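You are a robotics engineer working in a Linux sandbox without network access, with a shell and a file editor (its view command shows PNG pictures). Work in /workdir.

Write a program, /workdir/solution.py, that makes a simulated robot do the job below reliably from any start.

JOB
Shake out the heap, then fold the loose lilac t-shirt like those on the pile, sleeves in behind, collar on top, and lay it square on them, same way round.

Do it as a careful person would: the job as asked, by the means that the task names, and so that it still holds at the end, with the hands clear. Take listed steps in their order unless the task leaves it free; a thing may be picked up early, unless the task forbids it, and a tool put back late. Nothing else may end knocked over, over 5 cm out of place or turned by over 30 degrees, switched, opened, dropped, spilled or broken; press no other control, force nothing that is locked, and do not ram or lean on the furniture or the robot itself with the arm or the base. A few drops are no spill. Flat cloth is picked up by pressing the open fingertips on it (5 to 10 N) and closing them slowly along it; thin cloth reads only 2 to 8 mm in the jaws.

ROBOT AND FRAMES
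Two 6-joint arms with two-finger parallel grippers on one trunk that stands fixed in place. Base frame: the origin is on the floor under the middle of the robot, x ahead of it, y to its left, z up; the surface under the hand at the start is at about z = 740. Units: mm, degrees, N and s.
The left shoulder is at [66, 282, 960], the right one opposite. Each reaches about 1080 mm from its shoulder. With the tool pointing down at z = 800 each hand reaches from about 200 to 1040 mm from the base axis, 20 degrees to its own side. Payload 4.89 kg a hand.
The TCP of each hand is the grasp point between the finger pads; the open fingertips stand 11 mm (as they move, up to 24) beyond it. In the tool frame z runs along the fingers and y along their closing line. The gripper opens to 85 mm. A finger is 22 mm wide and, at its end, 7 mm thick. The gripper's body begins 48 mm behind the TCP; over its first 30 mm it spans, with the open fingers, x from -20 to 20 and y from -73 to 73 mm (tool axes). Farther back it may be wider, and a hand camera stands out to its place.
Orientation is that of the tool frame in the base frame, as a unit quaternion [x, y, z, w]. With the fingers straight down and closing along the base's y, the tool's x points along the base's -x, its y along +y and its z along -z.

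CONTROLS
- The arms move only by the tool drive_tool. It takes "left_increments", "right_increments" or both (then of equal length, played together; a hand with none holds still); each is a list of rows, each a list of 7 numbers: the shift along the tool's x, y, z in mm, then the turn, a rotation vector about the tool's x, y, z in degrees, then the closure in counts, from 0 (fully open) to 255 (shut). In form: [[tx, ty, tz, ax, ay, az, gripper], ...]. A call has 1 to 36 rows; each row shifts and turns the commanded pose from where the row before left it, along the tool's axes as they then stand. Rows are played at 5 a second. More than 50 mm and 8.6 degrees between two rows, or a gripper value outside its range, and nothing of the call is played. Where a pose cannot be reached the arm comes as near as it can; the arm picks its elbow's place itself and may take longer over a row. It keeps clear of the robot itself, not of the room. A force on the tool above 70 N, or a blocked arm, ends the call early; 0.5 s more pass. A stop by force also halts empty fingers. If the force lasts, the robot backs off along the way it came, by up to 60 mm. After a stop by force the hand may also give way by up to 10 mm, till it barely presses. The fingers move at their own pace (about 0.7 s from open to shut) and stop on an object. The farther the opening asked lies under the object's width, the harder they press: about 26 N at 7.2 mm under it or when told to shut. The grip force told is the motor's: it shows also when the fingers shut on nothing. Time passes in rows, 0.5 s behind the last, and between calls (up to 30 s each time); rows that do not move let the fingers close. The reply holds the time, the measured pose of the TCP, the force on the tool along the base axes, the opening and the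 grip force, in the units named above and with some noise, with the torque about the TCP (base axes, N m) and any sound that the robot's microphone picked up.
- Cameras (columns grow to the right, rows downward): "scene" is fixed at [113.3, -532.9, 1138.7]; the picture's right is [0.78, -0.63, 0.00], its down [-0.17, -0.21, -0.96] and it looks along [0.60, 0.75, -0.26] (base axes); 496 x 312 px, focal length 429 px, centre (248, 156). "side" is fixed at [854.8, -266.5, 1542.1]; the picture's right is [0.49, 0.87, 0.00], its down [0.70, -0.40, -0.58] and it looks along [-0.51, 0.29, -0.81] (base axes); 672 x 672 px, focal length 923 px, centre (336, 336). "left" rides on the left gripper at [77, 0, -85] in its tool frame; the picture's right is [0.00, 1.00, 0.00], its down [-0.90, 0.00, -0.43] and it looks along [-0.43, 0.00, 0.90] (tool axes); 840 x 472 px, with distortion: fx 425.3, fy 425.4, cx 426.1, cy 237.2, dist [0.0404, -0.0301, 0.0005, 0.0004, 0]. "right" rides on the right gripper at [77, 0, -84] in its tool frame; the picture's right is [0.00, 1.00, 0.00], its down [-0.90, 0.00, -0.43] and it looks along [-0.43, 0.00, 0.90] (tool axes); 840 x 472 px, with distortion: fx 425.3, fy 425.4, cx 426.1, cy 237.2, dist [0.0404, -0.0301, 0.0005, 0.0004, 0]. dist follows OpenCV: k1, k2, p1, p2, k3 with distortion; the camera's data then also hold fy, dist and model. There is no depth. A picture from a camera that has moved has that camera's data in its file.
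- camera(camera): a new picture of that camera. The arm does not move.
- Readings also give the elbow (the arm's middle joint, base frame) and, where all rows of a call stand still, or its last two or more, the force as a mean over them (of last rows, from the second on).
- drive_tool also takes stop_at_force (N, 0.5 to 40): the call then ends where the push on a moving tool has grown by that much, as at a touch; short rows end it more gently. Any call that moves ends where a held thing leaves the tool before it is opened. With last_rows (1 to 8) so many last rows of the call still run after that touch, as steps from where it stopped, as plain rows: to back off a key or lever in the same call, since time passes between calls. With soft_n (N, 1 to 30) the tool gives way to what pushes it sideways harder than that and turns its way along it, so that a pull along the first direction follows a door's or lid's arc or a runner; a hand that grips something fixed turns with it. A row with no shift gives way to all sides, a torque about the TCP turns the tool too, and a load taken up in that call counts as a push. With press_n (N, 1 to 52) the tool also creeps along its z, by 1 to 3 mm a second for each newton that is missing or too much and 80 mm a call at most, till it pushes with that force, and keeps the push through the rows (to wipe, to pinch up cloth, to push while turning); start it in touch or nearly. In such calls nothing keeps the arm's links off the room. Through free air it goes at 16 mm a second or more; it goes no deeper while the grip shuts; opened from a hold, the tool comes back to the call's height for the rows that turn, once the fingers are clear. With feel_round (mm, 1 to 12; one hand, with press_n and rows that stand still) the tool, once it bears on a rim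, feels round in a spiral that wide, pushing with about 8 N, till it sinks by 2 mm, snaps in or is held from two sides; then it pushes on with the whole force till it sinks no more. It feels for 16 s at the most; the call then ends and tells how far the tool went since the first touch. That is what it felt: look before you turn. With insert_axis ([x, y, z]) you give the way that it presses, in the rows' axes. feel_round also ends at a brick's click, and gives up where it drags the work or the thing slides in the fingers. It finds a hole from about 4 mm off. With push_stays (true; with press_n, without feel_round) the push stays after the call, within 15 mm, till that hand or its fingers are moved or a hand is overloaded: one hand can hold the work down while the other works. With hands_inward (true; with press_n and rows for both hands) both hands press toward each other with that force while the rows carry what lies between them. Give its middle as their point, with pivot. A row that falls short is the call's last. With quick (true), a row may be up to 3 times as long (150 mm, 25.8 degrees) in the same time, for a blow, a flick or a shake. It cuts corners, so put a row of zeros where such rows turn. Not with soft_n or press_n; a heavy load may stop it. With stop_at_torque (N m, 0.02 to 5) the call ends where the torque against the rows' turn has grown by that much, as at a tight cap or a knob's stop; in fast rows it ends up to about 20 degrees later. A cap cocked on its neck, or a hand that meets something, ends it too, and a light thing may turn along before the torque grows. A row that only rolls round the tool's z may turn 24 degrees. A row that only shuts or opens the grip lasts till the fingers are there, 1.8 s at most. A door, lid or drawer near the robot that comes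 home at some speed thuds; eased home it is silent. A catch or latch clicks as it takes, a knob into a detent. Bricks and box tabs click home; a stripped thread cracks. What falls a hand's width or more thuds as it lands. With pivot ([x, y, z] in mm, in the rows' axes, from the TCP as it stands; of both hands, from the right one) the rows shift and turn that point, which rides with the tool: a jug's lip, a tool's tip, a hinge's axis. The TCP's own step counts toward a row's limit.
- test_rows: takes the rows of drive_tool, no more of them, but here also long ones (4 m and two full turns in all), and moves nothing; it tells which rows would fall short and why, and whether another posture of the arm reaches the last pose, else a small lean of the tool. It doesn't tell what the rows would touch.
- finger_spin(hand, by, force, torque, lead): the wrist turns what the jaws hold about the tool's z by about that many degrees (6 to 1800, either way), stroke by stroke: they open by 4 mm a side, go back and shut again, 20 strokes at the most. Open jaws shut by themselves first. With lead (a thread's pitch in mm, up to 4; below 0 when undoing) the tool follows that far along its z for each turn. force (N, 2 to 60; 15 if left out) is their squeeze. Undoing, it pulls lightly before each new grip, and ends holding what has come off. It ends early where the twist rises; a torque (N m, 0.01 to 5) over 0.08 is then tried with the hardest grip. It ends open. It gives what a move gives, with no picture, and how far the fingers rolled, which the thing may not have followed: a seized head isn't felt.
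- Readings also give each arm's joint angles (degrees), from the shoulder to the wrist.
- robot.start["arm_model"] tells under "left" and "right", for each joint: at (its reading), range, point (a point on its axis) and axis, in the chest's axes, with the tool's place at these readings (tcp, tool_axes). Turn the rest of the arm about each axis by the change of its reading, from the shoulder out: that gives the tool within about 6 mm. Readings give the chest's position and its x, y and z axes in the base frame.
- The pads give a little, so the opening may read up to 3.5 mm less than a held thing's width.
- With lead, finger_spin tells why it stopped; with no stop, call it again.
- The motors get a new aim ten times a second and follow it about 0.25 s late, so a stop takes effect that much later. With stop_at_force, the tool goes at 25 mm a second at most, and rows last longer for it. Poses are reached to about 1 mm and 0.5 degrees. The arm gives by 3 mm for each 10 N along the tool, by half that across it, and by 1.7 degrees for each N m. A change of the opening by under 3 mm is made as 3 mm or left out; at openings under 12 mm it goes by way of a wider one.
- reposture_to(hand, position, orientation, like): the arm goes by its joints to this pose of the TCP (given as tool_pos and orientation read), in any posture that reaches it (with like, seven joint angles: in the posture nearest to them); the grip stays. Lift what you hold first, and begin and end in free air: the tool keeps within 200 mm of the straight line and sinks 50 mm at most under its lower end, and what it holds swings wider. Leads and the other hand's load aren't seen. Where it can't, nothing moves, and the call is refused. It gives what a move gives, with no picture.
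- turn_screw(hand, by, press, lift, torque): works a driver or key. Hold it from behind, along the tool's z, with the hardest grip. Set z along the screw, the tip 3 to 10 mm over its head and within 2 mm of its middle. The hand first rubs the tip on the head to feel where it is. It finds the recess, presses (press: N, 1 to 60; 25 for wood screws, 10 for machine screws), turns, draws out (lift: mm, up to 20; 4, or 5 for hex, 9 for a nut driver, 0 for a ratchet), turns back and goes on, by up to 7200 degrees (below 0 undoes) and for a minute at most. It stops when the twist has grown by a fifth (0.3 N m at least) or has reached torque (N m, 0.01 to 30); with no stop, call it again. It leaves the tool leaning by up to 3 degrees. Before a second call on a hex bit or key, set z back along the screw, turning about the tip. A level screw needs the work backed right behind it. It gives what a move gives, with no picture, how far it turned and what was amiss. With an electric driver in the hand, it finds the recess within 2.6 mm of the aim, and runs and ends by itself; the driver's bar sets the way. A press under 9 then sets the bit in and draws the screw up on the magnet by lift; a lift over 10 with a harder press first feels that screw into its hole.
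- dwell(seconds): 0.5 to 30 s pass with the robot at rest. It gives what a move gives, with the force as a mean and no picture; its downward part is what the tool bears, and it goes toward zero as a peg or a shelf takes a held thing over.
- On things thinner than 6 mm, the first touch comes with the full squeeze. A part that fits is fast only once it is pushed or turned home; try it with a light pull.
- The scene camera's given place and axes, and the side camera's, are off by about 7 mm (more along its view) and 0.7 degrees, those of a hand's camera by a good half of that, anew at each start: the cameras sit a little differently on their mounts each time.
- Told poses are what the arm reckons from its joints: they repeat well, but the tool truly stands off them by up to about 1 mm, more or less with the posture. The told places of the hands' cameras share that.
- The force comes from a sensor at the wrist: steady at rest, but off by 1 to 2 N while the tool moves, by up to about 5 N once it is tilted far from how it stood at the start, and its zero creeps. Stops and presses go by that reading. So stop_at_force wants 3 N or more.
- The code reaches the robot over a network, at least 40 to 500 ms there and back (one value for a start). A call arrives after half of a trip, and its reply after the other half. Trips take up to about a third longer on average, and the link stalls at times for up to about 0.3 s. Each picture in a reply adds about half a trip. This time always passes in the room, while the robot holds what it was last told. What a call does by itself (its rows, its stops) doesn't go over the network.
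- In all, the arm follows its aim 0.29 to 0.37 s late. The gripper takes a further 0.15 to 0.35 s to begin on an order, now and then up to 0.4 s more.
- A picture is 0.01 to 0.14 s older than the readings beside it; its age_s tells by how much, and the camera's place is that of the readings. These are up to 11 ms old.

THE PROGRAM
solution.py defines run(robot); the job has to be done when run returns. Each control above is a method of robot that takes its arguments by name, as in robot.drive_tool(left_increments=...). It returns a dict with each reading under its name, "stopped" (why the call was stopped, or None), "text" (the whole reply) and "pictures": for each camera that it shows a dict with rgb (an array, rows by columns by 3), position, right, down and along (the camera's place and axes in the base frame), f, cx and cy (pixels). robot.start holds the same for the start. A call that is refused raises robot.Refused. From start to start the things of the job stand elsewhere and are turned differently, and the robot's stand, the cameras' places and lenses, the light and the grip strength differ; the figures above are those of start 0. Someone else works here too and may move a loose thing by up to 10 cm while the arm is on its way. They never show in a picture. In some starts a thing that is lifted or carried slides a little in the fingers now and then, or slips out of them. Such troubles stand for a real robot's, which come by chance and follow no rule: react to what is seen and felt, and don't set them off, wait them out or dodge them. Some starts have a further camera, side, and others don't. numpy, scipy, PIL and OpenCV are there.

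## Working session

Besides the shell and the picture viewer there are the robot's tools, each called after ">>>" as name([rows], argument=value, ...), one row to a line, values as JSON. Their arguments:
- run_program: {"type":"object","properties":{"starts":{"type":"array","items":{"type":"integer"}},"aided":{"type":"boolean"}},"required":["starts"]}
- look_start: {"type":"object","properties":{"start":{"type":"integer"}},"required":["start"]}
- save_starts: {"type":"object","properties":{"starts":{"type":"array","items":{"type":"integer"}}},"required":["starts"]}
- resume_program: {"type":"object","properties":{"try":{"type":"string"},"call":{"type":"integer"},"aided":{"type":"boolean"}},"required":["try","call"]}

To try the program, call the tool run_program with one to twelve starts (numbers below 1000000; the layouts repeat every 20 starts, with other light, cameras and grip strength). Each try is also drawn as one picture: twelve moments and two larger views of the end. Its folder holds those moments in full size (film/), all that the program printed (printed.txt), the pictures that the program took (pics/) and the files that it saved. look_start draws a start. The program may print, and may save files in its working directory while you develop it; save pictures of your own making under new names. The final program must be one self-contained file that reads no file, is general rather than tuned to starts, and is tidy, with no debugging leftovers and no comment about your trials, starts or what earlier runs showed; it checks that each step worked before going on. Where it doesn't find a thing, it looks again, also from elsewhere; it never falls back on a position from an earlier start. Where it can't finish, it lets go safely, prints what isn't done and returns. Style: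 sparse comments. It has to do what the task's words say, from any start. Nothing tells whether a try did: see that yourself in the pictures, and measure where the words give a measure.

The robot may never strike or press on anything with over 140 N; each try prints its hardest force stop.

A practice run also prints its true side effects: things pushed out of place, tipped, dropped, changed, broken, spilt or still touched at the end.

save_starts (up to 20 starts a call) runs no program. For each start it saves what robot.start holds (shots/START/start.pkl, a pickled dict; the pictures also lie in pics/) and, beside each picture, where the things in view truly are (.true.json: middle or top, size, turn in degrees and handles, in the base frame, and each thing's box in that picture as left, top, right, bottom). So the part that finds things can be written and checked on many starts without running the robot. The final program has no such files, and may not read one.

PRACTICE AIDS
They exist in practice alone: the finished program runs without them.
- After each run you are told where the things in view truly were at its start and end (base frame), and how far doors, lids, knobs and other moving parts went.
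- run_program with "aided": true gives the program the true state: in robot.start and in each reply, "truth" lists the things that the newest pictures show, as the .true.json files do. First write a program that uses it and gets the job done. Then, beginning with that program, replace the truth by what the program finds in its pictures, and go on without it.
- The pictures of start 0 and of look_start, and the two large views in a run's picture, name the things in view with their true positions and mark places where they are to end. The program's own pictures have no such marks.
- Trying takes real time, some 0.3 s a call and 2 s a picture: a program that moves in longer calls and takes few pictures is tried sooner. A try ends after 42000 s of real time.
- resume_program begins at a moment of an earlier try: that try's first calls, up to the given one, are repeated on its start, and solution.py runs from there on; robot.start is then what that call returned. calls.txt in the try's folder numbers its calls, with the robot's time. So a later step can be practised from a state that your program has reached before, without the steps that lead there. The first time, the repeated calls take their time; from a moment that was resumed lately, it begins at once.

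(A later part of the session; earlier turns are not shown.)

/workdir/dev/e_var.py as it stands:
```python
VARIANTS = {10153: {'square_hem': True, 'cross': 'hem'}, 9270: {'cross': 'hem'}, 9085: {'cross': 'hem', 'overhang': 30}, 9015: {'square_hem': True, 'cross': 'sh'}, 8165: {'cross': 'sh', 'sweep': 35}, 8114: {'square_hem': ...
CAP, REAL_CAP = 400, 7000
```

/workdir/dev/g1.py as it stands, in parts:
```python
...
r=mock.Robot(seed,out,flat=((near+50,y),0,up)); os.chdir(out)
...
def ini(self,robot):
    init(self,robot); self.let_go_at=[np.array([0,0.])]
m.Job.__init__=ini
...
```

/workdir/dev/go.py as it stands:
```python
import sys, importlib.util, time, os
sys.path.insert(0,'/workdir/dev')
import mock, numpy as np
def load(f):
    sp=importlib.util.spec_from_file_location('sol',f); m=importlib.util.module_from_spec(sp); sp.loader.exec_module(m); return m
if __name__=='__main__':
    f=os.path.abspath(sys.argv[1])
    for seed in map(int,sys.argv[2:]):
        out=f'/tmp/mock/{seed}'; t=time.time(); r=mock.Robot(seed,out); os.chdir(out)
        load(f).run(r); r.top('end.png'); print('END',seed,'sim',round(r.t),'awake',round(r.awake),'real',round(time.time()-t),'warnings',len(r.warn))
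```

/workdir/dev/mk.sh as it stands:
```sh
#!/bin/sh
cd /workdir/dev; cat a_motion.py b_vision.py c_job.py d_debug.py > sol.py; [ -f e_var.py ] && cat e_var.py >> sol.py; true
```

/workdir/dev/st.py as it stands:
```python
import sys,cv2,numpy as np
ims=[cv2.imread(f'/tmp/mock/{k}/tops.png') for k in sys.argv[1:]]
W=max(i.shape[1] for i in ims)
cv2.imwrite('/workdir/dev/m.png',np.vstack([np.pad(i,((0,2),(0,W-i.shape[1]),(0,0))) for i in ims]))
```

```bash
cd /workdir/dev; cat mock.py; cat o1.py mont.py; ls ../runs/009_start0 ../runs/010_start13
```

```text
"""Local stand-in for the robot (development only)."""
import numpy as np, cv2, pickle, json, glob, os, time, copy
from scipy.spatial.transform import Rotation as Rot
from cloth import Cloth, raster, POLY
from lib import project, rays
HANDS=('left','right'); SIDE={'left':1,'right':-1}
NEAR={k:245 for k in range(20)}; NEAR.update({k:295 for k in (2,7,12,15,17,18,19)}); NEAR[16]=395
EDGE={k:(-420 if k in (2,7,12,15,16,18,19) else -470) for k in range(20)}
def ext(gap): return np.interp(gap,[0,25,39,52,64,85],[24.5,24.5,23,21,18.4,11.5])
def arm(h,p,R):
    """joint points and what is wrong"""
    b=np.array([60,420*SIDE[h],960.]); z=R[:,2]; w=p-242*z; d=w-b; r=np.hypot(*d[:2])
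    if r<140: return None,'too near'
    a=np.arctan2(d[1],d[0])+SIDE[h]*np.arcsin(127/r); u=np.array([np.cos(a),np.sin(a),0]); n=np.array([-u[1],u[0],0])
    e=np.cross(z,n); s=np.linalg.norm(e)
    if s<0.2: return None,'wrist singular'
    e/=s; w2=w-100*e; w1=w2+SIDE[h]*127*n; x,y=(w1-b)@u,w1[2]-960; D=np.hypot(x,y)
    if D>816: return None,'joint 3 at its end by %.0f'%(D-816)
    if D<120: return None,'joint 3 folded'
    t=np.arctan2(y,x)+np.arccos((425**2+D*D-392**2)/(2*425*D)); el=b+425*(np.cos(t)*u+[0,0,np.sin(t)])
    q6=np.degrees(np.arctan2(np.cross(-e,R[:,0])@z,-e@R[:,0]))
    P=dict(b=b,el=el,w1=w1,w2=w2,w=w,p=p,cam=p+R@[77,0,-85],n=n,R=R,q=np.array([np.degrees(a),90-np.degrees(t),np.degrees(np.arccos((D*D-425**2-392**2)/(2*425*392))),q6]))
    if abs(q6)>171: return P,'joint 6 at its end'
    if np.hypot(*d[:2])<268 and w[2]<1150: return P,"the arm would meet the robot's body"
    return P,None
def balls(h,P):
    out=[]; off=-SIDE[h]*137*P['n']
    for a,b,r in ((P['b']+off,P['el']+off,55),(P['el'],P['w1'],45),(P['w1'],P['w2'],45),(P['w2'],P['w'],45),(P['w'],P['p']-P['R'][:,2]*85,41),(P['p']-P['R'][:,2]*60+P['R'][:,1]*42,P['p']-P['R'][:,2]*60-P['R'][:,1]*42,21),(P['p']-P['R'][:,2]*30,P['p'],14),(P['cam'],P['cam'],27)):
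        for t in np.linspace(0,1,1+int(np.linalg.norm(b-a)/25)): out.append([*(a+(b-a)*t),r])
    return np.array(out)
def pile_of(k):
    for f in glob.glob(f'/workdir/shots/{k}/pics/*.true.json'):
        for t in json.load(open(f))['things']:
            if t['name'].startswith('folded') and t['centre'][2]>760: return np.array(t['centre'][:2]),np.radians(t['yaw']+90)
def heap(c,seed,W):
    f=f'/workdir/dev/heaps/{seed}.npy'
    if os.path.exists(f): return np.load(f)
    os.makedirs('/workdir/dev/heaps',exist_ok=True)
    r=np.random.RandomState(seed); W=np.array([-900,2000,-2000,5000,5000,1,0.]); c.x=np.ascontiguousarray(c.uv-[0,340,0]+[1000,0,742])
    for k in range(2):
        pins=np.array([r.randint(c.n)]); p=c.x[pins].copy(); top=np.array([[1000,0,1560.]])
        for i in range(300): c.advance(W,pins,p+(top-p)*min(1,i/220))
        ph=r.rand()*6
        for i in range(420): c.advance(W,pins,top+[40*np.sin(i/30+ph)*min(1,i/50),40*np.cos(i/41+ph)*min(1,i/50),-i*1.75])
        for i in range(150): c.advance(W,np.zeros(0,int),np.zeros((0,3)))
    x=c.x-[*c.x[:,:2].mean(0),0]; np.save(f,x); return x
class Refused(Exception): pass
class Robot:
    Refused=Refused
    def __init__(s,seed,out=None,flat=None,slip=0.0,**kw):
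        k=seed%20; s.k=k; s.out=out; s.rng=np.random.RandomState(seed); s.slip=slip
        if out: os.makedirs(out,exist_ok=True); [os.remove(f) for f in glob.glob(out+'/*.jpg')]
        st=pickle.load(open(f'/workdir/shots/{k}/start.pkl','rb')); s.st=st
        s.pc,s.pa=pile_of(k); s.near,s.edge=NEAR[k],EDGE[k]
        s.W=np.array([s.near,s.near+748,s.edge,*s.pc,np.cos(s.pa),np.sin(s.pa)],float)
        s.c=c=Cloth(**kw)
        if flat is None:
            x=heap(c,seed%200,s.W); c.x=np.ascontiguousarray(x+[s.near+270,-20,0])
        else:
            hem,ang,up=flat; a=np.radians(ang); u=np.array([np.cos(a),np.sin(a),0]); v=np.array([u[1],-u[0],0])*(1 if up else -1)
            c.x=np.ascontiguousarray(np.r_[hem,742]+c.uv[:,1:2]*u+c.uv[:,:1]*v); c.x[c.x[:,1]<s.edge+8,2]=763
        c.v[:]=0
        T=c.T.reshape(-1,3)//3; e1,e2=c.uv[T[:,1]]-c.uv[T[:,0]],c.uv[T[:,2]]-c.uv[T[:,0]]; assert (np.cross(e1,e2)[:,2]>0).all()
        s.cmd={h:(np.array(st[h+'_tool_pos'],float),Rot.from_quat(st[h+'_orientation'])) for h in HANDS}
        s.f1={h:np.r_[s.cmd[h][0],s.cmd[h][1].as_matrix().ravel()] for h in HANDS}; s.f2=copy.deepcopy(s.f1); s.f3=copy.deepcopy(s.f1)
        s.gap={h:85. for h in HANDS}; s.want=dict(s.gap); s.pin={h:None for h in HANDS}; s.F={h:np.zeros(3) for h in HANDS}
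        s.t=0; s.awake=0; s.calm=0; s.n=0; s.warn=[]; s.said=set()
        s.err={h:(s.rng.randn(3)*2.2,Rot.from_rotvec(s.rng.randn(3)*np.radians(0.22))) for h in HANDS}
        s.cast={h:np.exp(s.rng.randn(3)*0.03) for h in HANDS}; s.ray={}
        s.tex=cv2.imread('/workdir/dev/piletex.png')[...,::-1].astype(np.float32)
        s.run(1.0); s.t=0
        s.start=s.reply(None); s.start['arm_model']=st['arm_model']; s.start['pictures']={}
    def pose(s,h):
        f=s.f3[h]; U,_,V=np.linalg.svd(f[3:].reshape(3,3)); return f[:3],U@V
    def ground(s,p):
        d=p[:2]-s.pc; a,b=d@[np.cos(s.pa),np.sin(s.pa)],d@[-np.sin(s.pa),np.cos(s.pa)]
        if abs(a)<183 and abs(b)<143: return 779
        if p[0]<160: return 800
        return 0 if p[0]<s.near else 760 if p[1]<s.edge else 740
    def note(s,m):
        key=(s.n,m[:18])
        if key not in s.said: s.said.add(key); s.warn.append(m); print('   !! call',s.n,m)
    def run(s,T,aim=None):
        dt=0.005; c=s.c
        for i in range(int(round(T/dt))):
            pins=[];goal=[];cnt={}
            for h in HANDS:
                a=aim[h][0]+(aim[h][1]-aim[h][0])*(i+1)*dt/T if aim and h in aim else np.r_[s.cmd[h][0],s.cmd[h][1].as_matrix().ravel()] if i==0 or aim is None and 0 else s.hold[h]
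                if i==0:
                    s.hold=getattr(s,'hold',{}); s.hold[h]=a
                k=dt/0.06; s.f1[h]+=(a-s.f1[h])*k; s.f2[h]+=(s.f1[h]-s.f2[h])*k; s.f3[h]+=(s.f2[h]-s.f3[h])*k
                g0=s.gap[h]; s.gap[h]=g=g0+np.clip(s.want[h]-g0,-120*dt,120*dt)
                p=s.f3[h][:3]; R=s.f3[h][3:].reshape(3,3)
                if g<g0 and s.pin[h] is None and g0>12 and p[2]<930 and not getattr(s,'tried'+h,0):
                    setattr(s,'tried'+h,1)
                    tip=p+R[:,2]*ext(g0); L=(c.x-tip)@R; ax=R[:,1]; side=np.cross(ax,[0,0,1]); side/=np.linalg.norm(side); L[:,0]=(c.x-tip)@side
                    m=(np.abs(L[:,0])<13)&(np.abs(L[:,1])<g0/2+6)&(c.x[:,2]-tip[2]>-14)&(c.x[:,2]-tip[2]<35)
                    if m.any():
                        L=(c.x[m]-p)@R; L2=L.copy(); L2[:,1]*=3/(g0/2+6); L2[:,2]-=np.maximum(0,min(g0/2,np.abs(L[:,1]).max())-np.abs(L[:,1]))*0.8
                        L2[:,2]+=24.5-ext(g0); s.pin[h]=[np.nonzero(m)[0],L,L2,g0]
                if g>=g0: setattr(s,'tried'+h,0)
                if s.pin[h] is not None:
                    if g>g0 and g>10: s.pin[h]=None
                    elif s.slip and p[2]>900 and s.rng.rand()<s.slip*dt: s.pin[h]=None; print('   (slip)',h); s.slipped=h
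                    else:
                        idx,L,L2,gs=s.pin[h]; t=1-g/gs; pins.append(idx); goal.append(p+(L+(L2-L)*t)@R.T); cnt[h]=len(idx)
            s.t+=dt
            if pins: s.calm=0
            if s.calm<60:
                s.awake+=dt
                f=c.advance(s.W,np.concatenate(pins) if pins else np.zeros(0,int),np.concatenate(goal) if pins else np.zeros((0,3))); o=0
                for h in cnt: s.F[h]+=(f[o:o+cnt[h]].sum(0)-s.F[h])*0.05; o+=cnt[h]
                if not pins: s.calm+=1 if np.percentile(np.abs(c.v),99.5)<25 else 0.1
            for h in HANDS:
                if h not in cnt: s.F[h]*=0.9
    def truth(s):
        x=s.c.x[s.c.key].round()
        return [dict(name='lilac t-shirt',own_corners=x[:4].tolist(),neck=x[4].tolist(),lies_open=0,top_z=s.c.x[:,2].max()),dict(name='folded lilac t-shirt',centre=[*s.pc,769],yaw=np.degrees(s.pa)-90)]
    def reply(s,stop,press=None):
        r=dict(stopped=stop,text=stop or '',clock=round(s.t,1),pictures={},truth=s.truth()); r['chest position']=[0,0,960.]
        for h in HANDS:
            p,R=s.pose(h); r[h+'_tool_pos']=p.round(1).tolist(); r[h+'_orientation']=Rot.from_matrix(R).as_quat().round(3).tolist()
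            r[h+'_finger_gap']=round(max(s.gap[h],3.2 if s.pin[h] is not None else 0),1)
            r[h+'_contact_force']=(s.F[h]+s.rng.randn(3)*0.35+R[:,2]*[3,0,0]*1+[0,5*SIDE[h]*-1*(1+R[2,2]),0]-(R[:,2]*press if press and p[2]<900 else 0)).round(1).tolist()
        return r
    def drive_tool(s,left_increments=None,right_increments=None,quick=False,press_n=None,**kw):
        s.n+=1; inc={h:np.array(v,float) for h,v in zip(HANDS,(left_increments,right_increments)) if v is not None}
        n={len(v) for v in inc.values()}; assert len(n)==1; n=n.pop(); k=3 if quick else 1
        for v in inc.values():
            if not 1<=n<=36 or np.linalg.norm(v[:,:3],axis=1).max()>50*k or np.linalg.norm(v[:,3:6],axis=1).max()>8.6*k or v[:,6].min()<0 or v[:,6].max()>255: s.note('REFUSED rows'); raise Refused('rows too long')
        s.run(0.15); stop=None
        if press_n:
            for h in inc:
                p,r=s.cmd[h]; z=r.as_matrix()[:,2]; tip=p+z*ext(s.gap[h]); g=s.ground(tip)
                nearby=s.c.x[np.linalg.norm(s.c.x[:,:2]-tip[:2],axis=1)<25,2]; nearby=nearby[nearby<tip[2]+40]
                g+=2+(0.3*(nearby.max()-g) if len(nearby) else 0)+11*np.sqrt(max(0,1-z[2]**2))*0.5
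                d=min(80,(g-tip[2])/z[2])
                if d>25: s.note('press travels %.0f'%d)
                s.cmd[h]=(p+z*d,r)
            s.run(0.3)
        for i in range(n):
            aim={};T=0.2;P={}
            for h in HANDS:
                p,r=s.cmd[h]
                if h in inc:
                    row=inc[h][i].copy(); row[2]+=(ext(s.want[h])-ext(85*(1-row[6]/255))) if press_n else 0; q,t=p+r.apply(row[:3]),r*Rot.from_rotvec(row[3:6],degrees=True); P[h],bad=arm(h,q,t.as_matrix())
                    if bad: s.note(f'{h} row {i+1} {bad} at {q.round()}'); stop=f'{h} hand out of reach, approached as far as the arm can: row {i+1} ({bad})'; q,t=p,r; P[h]=None
                    else:
                        P0=arm(h,p,r.as_matrix())[0]
                        if P0: T=max(T,np.abs(P[h]['q']-P0['q']).max()/150)
                    aim[h]=(np.r_[p,r.as_matrix().ravel()],np.r_[q,t.as_matrix().ravel()]); s.cmd[h]=(q,t); s.want[h]=85*(1-row[6]/255)
                if P.get(h) is None: P[h]=arm(h,s.cmd[h][0],s.cmd[h][1].as_matrix())[0]
            if all(np.abs(v[i,:6]).max()<1e-6 for v in inc.values()): T=max(T,*[abs(s.want[h]-s.gap[h])/120+0.3*(s.want[h]!=s.gap[h]) for h in inc])
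            if all(P.values()):
                A,B=balls('left',P['left']),balls('right',P['right'])
                d=(np.linalg.norm(A[:,None,:3]-B[None,:,:3],axis=2)-A[:,3:]-B[:,3]).min()
                if d<15: s.note('arms near each other %.0f'%d)
                for h,b in (('left',A),('right',B)):
                    low=min(q[2]-q[3]-s.ground(q) for q in b[b[:,2]<900]) if (b[:,2]<900).any() else 99
                    if low<3: s.note(f'{h} body hits the table {low:.0f}')
                    if (b[:,0]+b[:,3]).max()>s.near+745: s.note(f'{h} hits the wall')
                    p,r=s.cmd[h]; tip=p+r.apply([0,0,ext(s.want[h])])
                    if tip[2]<s.ground(tip)-4: s.note(f'{h} fingertip under the table {tip.round()}')
            s.slipped=None; s.run(round(T/0.005)*0.005,aim)
            if s.slipped: stop=f'stopped in row {i+1} ({s.slipped} hand): the held thing left the tool'
            if getattr(s,'fine',0) and i%s.fine==0: s.close()
            if stop: break
        s.run(0.6); s.snap()
        return s.reply(stop,press_n)
    def dwell(s,seconds): s.n+=1; s.run(seconds); return s.reply(None)
    def close(s):
        if s.calm>=60: return
        c=(s.c.x.max(0)+s.c.x.min(0))/2; a=np.array([.55,.75,-.37]); a/=np.linalg.norm(a); r=np.cross(a,[0,0,1]); r/=np.linalg.norm(r)
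        pic=dict(position=c-a*1500,along=a,right=r,down=np.cross(a,r),f=560.,cx=110.,cy=110.)
        im=s.render(pic,220,220,'close')
        for h in HANDS:
            p,R=s.pose(h); uv=project(pic,np.array([p+R[:,2]*20,p-R[:,2]*120])).astype(int); cv2.line(im,tuple(uv[0]),tuple(uv[1]),(0,0,0),2)
        cv2.putText(im,'%d t%.1f'%(s.n,s.t),(3,14),0,0.45,(255,255,0)); s.frames=getattr(s,'frames',[])+[im]
    def sheet(s,f,cols=8):
        fr=s.frames+[s.frames[0]*0]*(-len(s.frames)%cols); cv2.imwrite(f,np.vstack([np.hstack(fr[i:i+cols]) for i in range(0,len(fr),cols)])[...,::-1])
    def snap(s):
        if s.out and s.calm<60:
            pic=dict(position=np.array([-350,-350,2200.]),along=np.array([.6,0,-.8]),right=np.array([0,-1.,0]),down=np.array([-.8,0,-.6]),f=430.,cx=290.,cy=215.)
            im=s.render(pic,420,330,'film')
            for h in HANDS:
                p,R=s.pose(h); uv=project(pic,np.array([p+R[:,2]*20,p-R[:,2]*120])).astype(int); cv2.line(im,tuple(uv[0]),tuple(uv[1]),(0,0,0),3)
            cv2.putText(im,'%d t%.0f'%(s.n,s.t),(3,14),0,0.5,(255,255,0)); cv2.imwrite(f'{s.out}/{s.n:03d}.jpg',im[...,::-1])
    def render(s,pic,w,h,key):
        if key not in s.ray:
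            u,v=np.meshgrid(np.arange(w),np.arange(h)); q=dict(pic,right=np.array([1.,0,0]),down=np.array([0,1.,0]),along=np.array([0,0,1.]))
            s.ray[key]=rays(q,np.stack([u,v],-1).reshape(-1,2)).reshape(h,w,3).astype(np.float32)
        D=s.ray[key]@np.array([pic['right'],pic['down'],pic['along']],np.float32); o=pic['position']
        im=np.zeros((h,w,3),np.float32)+[25,35,38]; Z=np.full((h,w),1e5)
        def plane(ax,val,test,col):
            t=(val-o[ax])/(D[...,ax]+1e-7)
            P=o+D*t[...,None]; m=(t>0)&(t<Z); m&=test(P); Z[m]=t[m]; im[m]=col(P[m]) if callable(col) else col
        plane(2,740,lambda P:(P[...,0]>s.near)&(P[...,1]>s.edge),[172,184,174])
        plane(2,760,lambda P:(P[...,0]>s.near-50)&(P[...,1]<s.edge),[100,150,105])
        plane(0,s.near+750,lambda P:P[...,2]>0,[62,82,72]); plane(1,915,lambda P:P[...,2]>0,[62,82,72])
        u=np.array([np.cos(s.pa),np.sin(s.pa)]); v=np.array([-u[1],u[0]])
        def tex(P,sh):
            d=P[...,:2]-s.pc-sh; i=np.clip(220-d@u,0,439).astype(int); j=np.clip(180-d@v,0,359).astype(int); return s.tex[i,j]
        for z,sh,k in ((746,[5,0],.5),(756,[5,0],.8),(768,[0,0],.6),(774,[0,0],1)): plane(2,z,lambda P:tex(np.nan_to_num(P),sh)[...,0]>0,lambda P:tex(P,sh)*k)
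        c=s.c; T=c.T.reshape(-1,3)//3; N=np.zeros_like(c.x); fn=np.cross(c.x[T[:,1]]-c.x[T[:,0]],c.x[T[:,2]]-c.x[T[:,0]])
        for k in range(3): np.add.at(N,T[:,k],fn)
        N/=np.linalg.norm(N,axis=1,keepdims=True)+1e-9
        P=np.ascontiguousarray(np.c_[project(pic,c.x),(c.x-o)@pic['along']]); A=np.ascontiguousarray(np.c_[c.uv[:,:2],0.68+0.32*np.abs(N[:,2])]); O=np.zeros((h,w,4)); Z0=Z.copy()
        raster(P,A,c.T,len(T),Z,O,w,h); m=Z<Z0; U,V,sh,q=O[m].T; front=q<0
        dep=np.where(front,100,42); e=np.hypot(U/88,(V-695)/dep); band=(e<1)&(np.hypot(U/66,(V-695)/(dep-24))>1)|(front&(e<1)&(V>660))
        sh=sh*np.where(band,0.92,1+0.03*np.sin(U/12.9*2*np.pi))*np.where(np.abs(e-1)<0.025,0.9,1)*np.where((np.abs(V-20)<1.5)|((V>380)&(np.abs(((np.abs(U)-268)*118-(V-392)*84)/145+15)<1.5))|((V>425)&(np.abs(np.abs(U)-228+(V-430)*0.11)<2)),0.88,1)
        im[m]=sh[:,None]*[160,152,192]
        Zc=np.minimum(Z,3000).astype(np.float32); ao=np.clip(Zc-cv2.GaussianBlur(Zc,(0,0),3),0,14)/14; im*=(1-0.45*ao)[...,None]
        return np.clip(cv2.GaussianBlur(im,(0,0),0.6),0,255).astype(np.uint8)
    def camera(s,camera):
        h=camera; s.n+=1; s.run(0.25)
        if h not in HANDS: return dict(pictures={h:None},truth=s.truth(),stopped=None)
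        p,R=s.pose(h); pic={k:v for k,v in s.st['pictures'][h].items() if k!='rgb'}
        pic.update(position=p+R@[77,0,-85],right=R@[0,1,0],down=R@[-.902,0,-.431],along=R@[-.431,0,.902])
        dp,dr=s.err[h]; E=R@dr.as_matrix()@R.T; true=dict(pic,position=pic['position']+R@dp,**{k:E@pic[k] for k in ('right','down','along')})
        im=s.render(true,840,472,h).astype(np.float32); g=s.gap[h]/2; e=ext(s.gap[h])
        def box(pts):
            pts=pts[(pts-true['position'])@true['along']>15]; uv=project(true,pts); uv=uv[(np.abs(uv)<3000).all(1)]
            if len(uv)>2: cv2.fillConvexPoly(im,cv2.convexHull(uv.astype(np.int32)),(18,20,19))
        for k in (-1,1):
            box(np.array([p+R@[x,k*y,z] for x in(-11,11) for y in(g,g+7) for z in(e,e-40)])); box(np.array([p+R@[x,k*y,z] for x in(-12,12) for y,z in((g+2,e-38),(g+20,e-38),(40,-70),(60,-70))]))
        o='left' if h=='right' else 'right'; P=arm(o,*s.pose(o))[0]
        for b in (balls(o,P) if P else []):
            d=(b[:3]-true['position'])@true['along']
            if d>b[3] and np.linalg.norm(b[:3]-true['position'])<1.7*d: cv2.circle(im,tuple(project(true,b[None,:3])[0].astype(int)),int(425*b[3]/d),(70,75,75),-1)
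        pic['rgb']=np.clip(im*s.cast[h]+s.rng.randn(472,840,1)*2,0,255).astype(np.uint8)
        if s.out: cv2.imwrite(f'{s.out}/c{s.n:03d}_{h}.jpg',pic['rgb'][...,::-1])
        return dict(pictures={h:pic},truth=s.truth(),stopped=None,text='')
    def top(s,f,c=None):
        c=c if c is not None else [s.near+375,80]
        pic=dict(position=np.array([*c,740+5000.]),along=np.array([0,0,-1.]),right=np.array([0,-1.,0]),down=np.array([-1.,0,0]),f=2500.,cx=330.,cy=210.)
        D=s.render(dict(pic,position=np.array([*c,740+2500.]),f=1250.),660,420,'top')
        if f: cv2.imwrite(f,D[...,::-1])
        return D
import sys, json, numpy as np, cv2
exec(open('a_motion.py').read()); exec(open('b_vision.py').read())
def load(f):
    j=json.load(open(f[:-4]+'.json')); j={k:(np.array(v,float) if isinstance(v,list) else v) for k,v in j.items()}
    j['rgb']=cv2.imread(f)[...,::-1]; return j
def ortho(f,x0,x1,y0,y1,z=744,res=1.0,grid=50):
    p=load(f)
    X,Y=np.meshgrid(np.arange(x1,x0,-res),np.arange(y1,y0,-res),indexing='ij')
    uv=project(p,np.dstack([X,Y,np.full(X.shape,z)])).astype(np.float32)
    im=cv2.remap(np.ascontiguousarray(p['rgb'][...,::-1]),uv[...,0],uv[...,1],cv2.INTER_CUBIC)
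    if grid:
      for x in range(int(np.ceil(x0/grid))*grid,int(x1),grid):
        r=int((x1-x)/res); im[r,::4]=(0,200,255); cv2.putText(im,str(x),(0,r-2),0,0.35,(0,0,200),1)
      for y in range(int(np.ceil(y0/grid))*grid,int(y1),grid):
        c=min(int((y1-y)/res),im.shape[1]-1); im[::4,c]=(0,200,255); cv2.putText(im,str(y),(c+1,10),0,0.35,(0,0,200),1)
    return im
if __name__=='__main__':
    R='/workdir/runs/007_start'
    rows=[]
    for s,fs in (('0',['082','096','111']),('13',['084','098','110'])):
        rows.append(np.hstack([ortho(R+s+'/pics/'+f+'_right.png',210,960,-370,330,res=1.1) for f in fs]))
    cv2.imwrite('m.png',np.vstack(rows))
import cv2, numpy as np, sys
def mont(files,cols,w,out,labels=None):
    ims=[]
    for k,f in enumerate(files):
        im=cv2.imread(f) if isinstance(f,str) else f
        if im is None: im=np.zeros((100,100,3),np.uint8)
        im=cv2.resize(im,(w,int(im.shape[0]*w/im.shape[1])),interpolation=cv2.INTER_AREA)
        cv2.putText(im,labels[k] if labels else str(k),(4,16),0,0.5,(0,255,255),1)
        ims.append(im)
    h=max(i.shape[0] for i in ims)
    rows=(len(ims)+cols-1)//cols
    M=np.zeros((rows*h,cols*w,3),np.uint8)
    for k,im in enumerate(ims):
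        M[(k//cols)*h:(k//cols)*h+im.shape[0],(k%cols)*w:(k%cols+1)*w]=im
    cv2.imwrite(out,M)
if __name__=='__main__':
    import os
    out,cols,w=sys.argv[1],int(sys.argv[2]),int(sys.argv[3])
    fs=sys.argv[4:]
    mont(fs,cols,w,out,['/'.join(f.split('/')[-3::2]) for f in fs])
../runs/009_start0:
calls.txt
film
film.png
pics
printed.txt
solution.py

../runs/010_start13:
calls.txt
film
film.png
pics
printed.txt
solution.py
```

```bash
cd /workdir/runs; for d in 009_start0 010_start13; do echo == $d; cat $d/printed.txt | tail -20; tail -5 $d/calls.txt; done; echo; cat 007_start0/printed.txt | cut -c1-330
```

```text
== 009_start0
real start 1798456732.4590623 2.5
real end 1798456755.407786
1 2.0 s drive_tool
2 2.2 s camera
3 2.5 s camera
4 4.2 s dwell
== 010_start13
real start 1798456825.388857 2.6
real end 1798456850.285097
1 2.0 s drive_tool
2 2.2 s camera
3 2.6 s camera
4 4.5 s dwell

key 9085 {'cross': 'hem', 'overhang': 30}
6 t5 r16 survey 744 | truth [[406, 44, 744], [510, 71, 742], [419, -73, 752], [431, 112, 741]] neck [609.0, 21.0, 745.0] open 0.12 top 884.0
8 t8 r24 shift right [ 0. -4.]
10 t12 r63 pressed | l [ 348. 447. 1320.] gap 85.2 F [ 0.7 -0.1 -0.4] r [447. -71. 751.] gap 64.0 F [-0.3 1.6 0.1]
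11 t22 r528 pinched | l [ 348. 447. 1320.] gap 85.2 F [ 1.1 -0.2 -0.1] r [447. -71. 751.] gap 6.4 F [-0.2 1.6 1.1]
15 t35 r797 trail [572.5 -56.5] 779 | truth [[575, -56, 756], [535, -334, 745], [515, -538, 1041], [531, -238, 741]] neck [505.0, -542.0, 752.0] open 0.21 top 1067.0
18 t41 r943 pressed | l [571. -78. 742.] gap 46.4 F [1. 0.3 1.3] r [ 528. -540. 1050.] gap 4.8 F [ 0.7 0.9 -0.7]
19 t48 r1125 pinched | l [571. -78. 743.] gap 4.0 F [-0.7 0.7 3. ] r [ 528. -540. 1050.] gap 4.8 F [ 0.3 0.9 -0.7]
21 t53 r1256 taut 692 0.3
22 t54 r1286 taut 724 -0.05
23 t56 r1315 taut 756 1.05
24 t58 r1343 taut 788 2.25
30 t71 r1602 survey 744 | truth [[335, 231, 748], [625, -114, 741], [316, -564, 753], [709, -64, 741]] neck [615.0, -406.0, 742.0] open 0.6 top 774.0
30 t71 r1602 corners [(None [ 332. -582.] 87 0.1) (None [ 572. -470.] 127 0.0) (None [ 678. -358.] 128 0.0) (sleeve [722. -38.] 119 1.2) (None [640. -10.] 134 0.0) (None [332. 231.] 65 0.0)]
32 t74 r1610 shift left [-2. -4.]
33 t74 r1612 shift right [0. 0.]
35 t78 r1666 pressed | l [704. -53. 745.] gap 46.4 F [ 0.9 -0.2 0.7] r [ 331. -562. 765.] gap 46.4 F [0.1 1.1 0.4]
36 t89 r1967 pinched | l [704. -53. 746.] gap 4.0 F [ 0.5 -0.4 0.8] r [ 331. -562. 765.] gap 2.8 F [0.2 1.2 0.6]
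38 t94 r2106 taut 641 0.35
39 t95 r2150 taut 673 1.1
40 t97 r2186 taut 705 2.3
46 t110 r2474 survey 744 | truth [[811, 164, 742], [846, -312, 744], [341, -465, 749], [368, 203, 743]] neck [481.0, -147.0, 747.0] open 0.75 top 773.0
46 t110 r2474 corners [(None [ 349. -472.] 89 0.0) (None [ 460. -404.] 109 0.0) (hem [ 848. -307.] 95 1.3) (hem [814. 161.] 82 1.0) (None [446. 187.] 116 0.0) (None [339. 227.] 72 0.0)]
48 t114 r2484 shift left [ 4. -2.]
49 t114 r2486 shift right [ 6. -6.]
51 t119 r2528 pressed | l [807. 142. 742.] gap 46.0 F [0.9 0.7 0.1] r [ 838. -302. 742.] gap 46.4 F [-0.8 0.6 0. ]
52 t130 r2830 pinched | l [806. 142. 742.] gap 4.0 F [0.8 0.5 1.7] r [ 838. -301. 743.] gap 3.2 F [-0.2 1.1 1.7]
54 t135 r2955 taut 432 -0.2
55 t136 r2984 taut 464 1.6
56 t138 r3015 taut 496 3.55
57 t141 r3081 hem hold 468 | truth [[548, 185, 1509], [544, -312, 1516], [564, -299, 948], [573, 155, 994]] neck [544.0, -65.0, 862.0] open 0.1 top 1523.0
63 t152 r3289 survey 744 | truth [[926, 210, 743], [925, -261, 754], [350, -297, 741], [448, 210, 746]] neck [268.0, -37.0, 742.0] open 0.9 top 770.0
63 t152 r3290 flat [255.6 -36.9] 0.398 661 [ 1.8 -5.3] 0.0189 [ 84. 211. 273. 295. 290. 242. 237. 235. 233. 230. 230. 239.] [ -90. -239. -305. -279. -254. -238. -237. -235. -233. -230. -230. -231.]
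65 t155 r3297 shift left [ 4. -2.]
66 t155 r3299 shift right [4. 0.]
68 t159 r3344 pressed | l [896. 181. 743.] gap 46.0 F [ 0.6 0.2 -0.1] r [369. 222. 746.] gap 46.4 F [-0.5 -0.1 2.7]
69 t170 r3620 pinched | l [896. 180. 743.] gap 4.8 F [0.3 0. 2.1] r [370. 222. 748.] gap 4.8 F [1.3 1.6 5.1]
74 t179 r3982 survey 744 | truth [[923, 65, 772], [921, -253, 754], [352, -292, 741], [385, 98, 757]] neck [260.0, -33.0, 742.0] open 0.73 top 781.0
74 t179 r3982 half [ 86. 140. 143. 153. 148. 154. 158. 157. 159. 158. 156. 157.] [ 70. -200. -303. -281. -254. -230. -226. -223. -221. -220. -220. -221.]
   STOP 75 stopped in row 9 (right hand): the arm was blocked; the commanded pose is now the measured one
   STOP 76 stopped in row 2 (left hand): the arm was blocked (hand on the other arm); the commanded pose is now the measured one
78 t184 r3998 shift right [ 0. -2.]
79 t184 r4000 shift left [ 4. -6.]
81 t189 r4101 pressed | l [ 373. -335. 747.] gap 46.8 F [-0.3 1.3 5.6] r [ 893. -241. 741.] gap 46.0 F [-0.1 1.3 0.9]
82 t196 r4448 pinched | l [ 374. -335. 750.] gap 3.2 F [1.9 0.2 9.1] r [ 894. -241. 743.] gap 4.8 F [-1.5 2.4 3.7]
87 t205 r4802 survey 744 | truth [[917, 47, 772], [912, -111, 765], [340, -70, 758], [380, 84, 757]] neck [255.0, -47.0, 742.0] open 0.52 top 780.0
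87 t205 r4802 strip {l:[382.1 143.4] r:[526.1 142.9]} [ 78. 126. 131. 134. 139. 142. 143. 142. 139. 138.] [ -91. -126. -135. -136. -137. -138. -139. -142. -141. -136.]
89 t209 r4813 shift left [ 2. -4.]
90 t209 r4815 shift right [ 4. -4.]
92 t213 r4911 pressed | l [905. 78. 745.] gap 50.0 F [-0.2 0.2 0.3] r [ 906. -142. 749.] gap 50.4 F [0.2 1.4 0.2]
   REFUSED 93 the controller broke the call off; the robot may have moved
94 t222 r5514 pinched | l [905. 78. 747.] gap 4.8 F [0.6 0.2 1.2] r [ 905. -142. 750.] gap 2.4 F [0. 1.1 2.3]
94 t222 r5514 across -16.8 682 284 220 | l [905. 78. 747.] gap 4.8 F [0.6 0.2 1.2] r [ 905. -142. 750.] gap 2.4 F [0. 1.1 2.3]
99 t231 r5721 survey 744 | truth [[306, 16, 767], [335, -122, 749], [353, -63, 756], [394, 92, 753]] neck [269.0, -37.0, 742.0] open 0.27 top 797.0
99 t231 r5721 packet -358 [ 81. 130. 132. 135. 136. 135. 140. 141.] [ -81. -119. -138. -133. -134. -135. -138. -142.] 0
101 t234 r5728 shift left [4. 2.]
102 t234 r5730 shift right [ 2. -4.]
104 t238 r5778 pressed | l [291. 70. 754.] gap 56.4 F [ 0.8 -0.5 0.6] r [ 290. -149. 754.] gap 56.4 F [0.2 1.6 1. ]
105 t245 r5966 pinched | l [290. 71. 755.] gap 2.0 F [ 1.3 -0.3 0.5] r [ 290. -149. 755.] gap 2.8 F [0.7 1.9 1.7]
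106 t251 r6103 hanging 318 219 0 | l [ 305. 565. 1136.] gap 1.6 F [ 1. -0.7 -0.5] r [ 295. 346. 1136.] gap 2.8 F [ 0.5 0.9 -0.9]
111 t260 r6307 inspect | truth [[639, 525, 781], [466, 420, 781], [442, 334, 780], [225, 410, 684]] neck [509.0, 319.0, 802.0] open 0.26 top 839.0
```

```bash
cd /workdir/dev; sed -i "s/self.let_go_at=\[np.array(\[0,0.\])\]/self.middle=y/" g1.py; python3 - <<'E'
import re
s=open('mock.py').read()
s=s.replace("            r[h+'_finger_gap']=","            r[h+'_grasp_force']=26.0*(s.want[h]==0)\n            r[h+'_finger_gap']=")
open('mock.py','w').write(s)
E
echo "VARIANTS = {}" > e_var.py; ./mk.sh; time O=a python3 g1.py 0 1 2>&1 | cut -c1-260
```

```text
pile [497. 445.] -3.0000000000000004 -107.0
key 9085 None
8 t6 r1 shift left [-2. -6.]
9 t6 r2 shift right [-6. 0.]
16 t20 r10 hem hold 438 | truth [[295, 131, 742], [295, -345, 742], [805, 245, 742], [805, -459, 742]] neck [976.0, -107.0, 742.0] open 0 top 742.0
21 t31 r16 flat [270.4 -30.1] 0.298 661 0.00213 [ 79. 207. 278. 280. 246. 228. 229. 231. 233. 234. 236. 240.] [ -81. -207. -276. -266. -242. -229. -229. -231. -233. -234. -236. -238.]
23 t34 r16 shift left [ 6. -4.]
24 t34 r17 shift right [0. 0.]
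33 t47 r20 half 20 [134.5 131.7] [ 93. 143. 152. 156. 154. 154. 153. 153. 153. 152. 152. 154.] [ -67. -187. -256. -254. -224. -211. -211. -211. -211. -214. -214. -216.]
35 t50 r20 shift right [ 0. -4.]
36 t50 r20 shift left [ 4. -12.]
45 t64 r24 strip right 218 3.26 [ 79. 127. 136. 136. 137. 136. 136. 137. 135. 136. 136. 137.] [ -79. -129. -132. -136. -137. -138. -138. -137. -135. -132. -132. -127.]
47 t66 r25 shift left [ -2. -10.]
48 t66 r25 shift right [-4. 2.]
53 t74 r29 across 655 31 449 500 | l [ 350. 74. 1117.] gap 3.2 grip 26 F [ 0. -1.2 -0.6] r [ 350. -132. 1117.] gap 3.2 grip 26 F [-0.4 0.1 -1.1]
59 t83 r33 packet 331 4.94 {l:[327.9 116. ] r:[ 331.9 -116. ]} [117. 145. 145. 145. 143. 139. 133.] [ -53. -143. -145. -149. -147. -139. -123.] 0.0291
61 t85 r33 shift left [ 0. -12.]
62 t85 r34 shift right [-2. 2.]
67 t94 r38 lifted left 288 104 47.9 180 0
68 t94 r39 lifted right 290 -114 33.9 188 0
68 t94 r39 scene
71 t99 r46 hanging {l:[242 104] r:[258 -114]} [-24. -8.] 0 | l [ 306. 560. 1080.] gap 3.2 grip 26 F [-0.6 -1.4 -1.1] r [ 312. 341. 1080.] gap 3.2 grip 26 F [-0.4 1.1 -0.6]
74 t106 r53 scene
Traceback (most recent call last):
  File "/workdir/dev/g1.py", line 24, in <module>
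    m.run(r)
    ~~~~~^^^
  File "/workdir/dev/sol.py", line 1081, in run
    _run(spy)
    ~~~~^^^^^
  File "/workdir/dev/sol.py", line 999, in run
    job.attempt()
    ~~~~~~~~~~~^^
  File "/workdir/dev/sol.py", line 975, in attempt
    self.inspect()
    ~~~~~~~~~~~~^^
  File "/workdir/dev/sol.py", line 971, in inspect
    self.note("inspect")
    ~~~~~~~~~^^^^^^^^^^^
  File "/workdir/dev/g1.py", line 20, in note
    if w[0] not in ('pressed','pinched','taut','corners','survey'): nt(self,*w)
                                                                    ~~^^^^^^^^^
  File "/workdir/dev/sol.py", line 1062, in _note
    s += ' corners %s centre %s' % (t['corners'], t['centre'])
                                    ~^^^^^^^^^^^
KeyError: 'corners'
real	0m54.172s
user	0m53.611s
sys	0m0.912s
```

```bash
cd /workdir/dev; sed -i "s/(t\['corners'\], t\['centre'\])/(t.get('corners'), t.get('centre'))/" d_debug.py; ./mk.sh; (O=a python3 g1.py 0 1 > /tmp/a.log 2>&1 &  O=b python3 g1.py 16 1 final_sweep=18 > /tmp/b.log 2>&1; wait); tail -4 /tmp/a.log | cut -c1-250; cat /tmp/b.log | cut -c1-250; python3 st.py a b
```

```text
71 t99 r48 hanging {l:[242 104] r:[258 -114]} [-24. -8.] 0 | l [ 306. 560. 1080.] gap 3.2 grip 26 F [-0.6 -1.4 -1.1] r [ 312. 341. 1080.] gap 3.2 grip 26 F [-0.4 1.1 -0.6]
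74 t106 r56 scene
77 t108 r56 inspect | truth [[545, 518, 806], [552, 374, 798], [449, 421, 784], [495, 431, 789]] neck [571.0, 441.0, 799.0] open 0 top 844.3903847708846 corners None centre None
END 0 sim 108 awake 50 real 56 warnings 0
pile [711. 471.] 8.0 -81.0
key 9270 None
8 t6 r2 shift left [8. 4.]
9 t6 r2 shift right [ 4. -4.]
16 t20 r10 hem hold 438 | truth [[445, 157, 742], [445, -319, 742], [956, 270, 742], [956, -420, 761]] neck [1126.0, -82.0, 742.0] open 0 top 760.8666815874176
21 t31 r17 flat [404. -28.] 0 644 0.00207 [ 79. 207. 277. 271. 247. 227. 229. 229. 231. 233. 233. 233.] [ -81. -207. -277. -281. -249. -227. -229. -231. -231. -233. -233. -239.]
23 t35 r17 shift left [8. 4.]
24 t35 r17 shift right [8. 4.]
33 t47 r21 half 20 [131.7 126.5] [ 91. 153. 153. 149. 149. 149. 147. 147. 149. 149. 141.] [ -67. -189. -257. -269. -233. -209. -211. -211. -211. -211. -211.]
35 t51 r21 shift right [ 6. -4.]
36 t51 r21 shift left [4. 4.]
45 t63 r26 strip right 158 11.1 [ 71. 128. 129. 128. 129. 128. 127. 126. 125. 124. 119.] [ -85. -126. -127. -130. -127. -128. -127. -126. -125. -122. -119.]
45 t63 r26 setback the strip is not as wide as the pile | 
QUIT
END 16 sim 64 awake 27 real 27 warnings 0
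```

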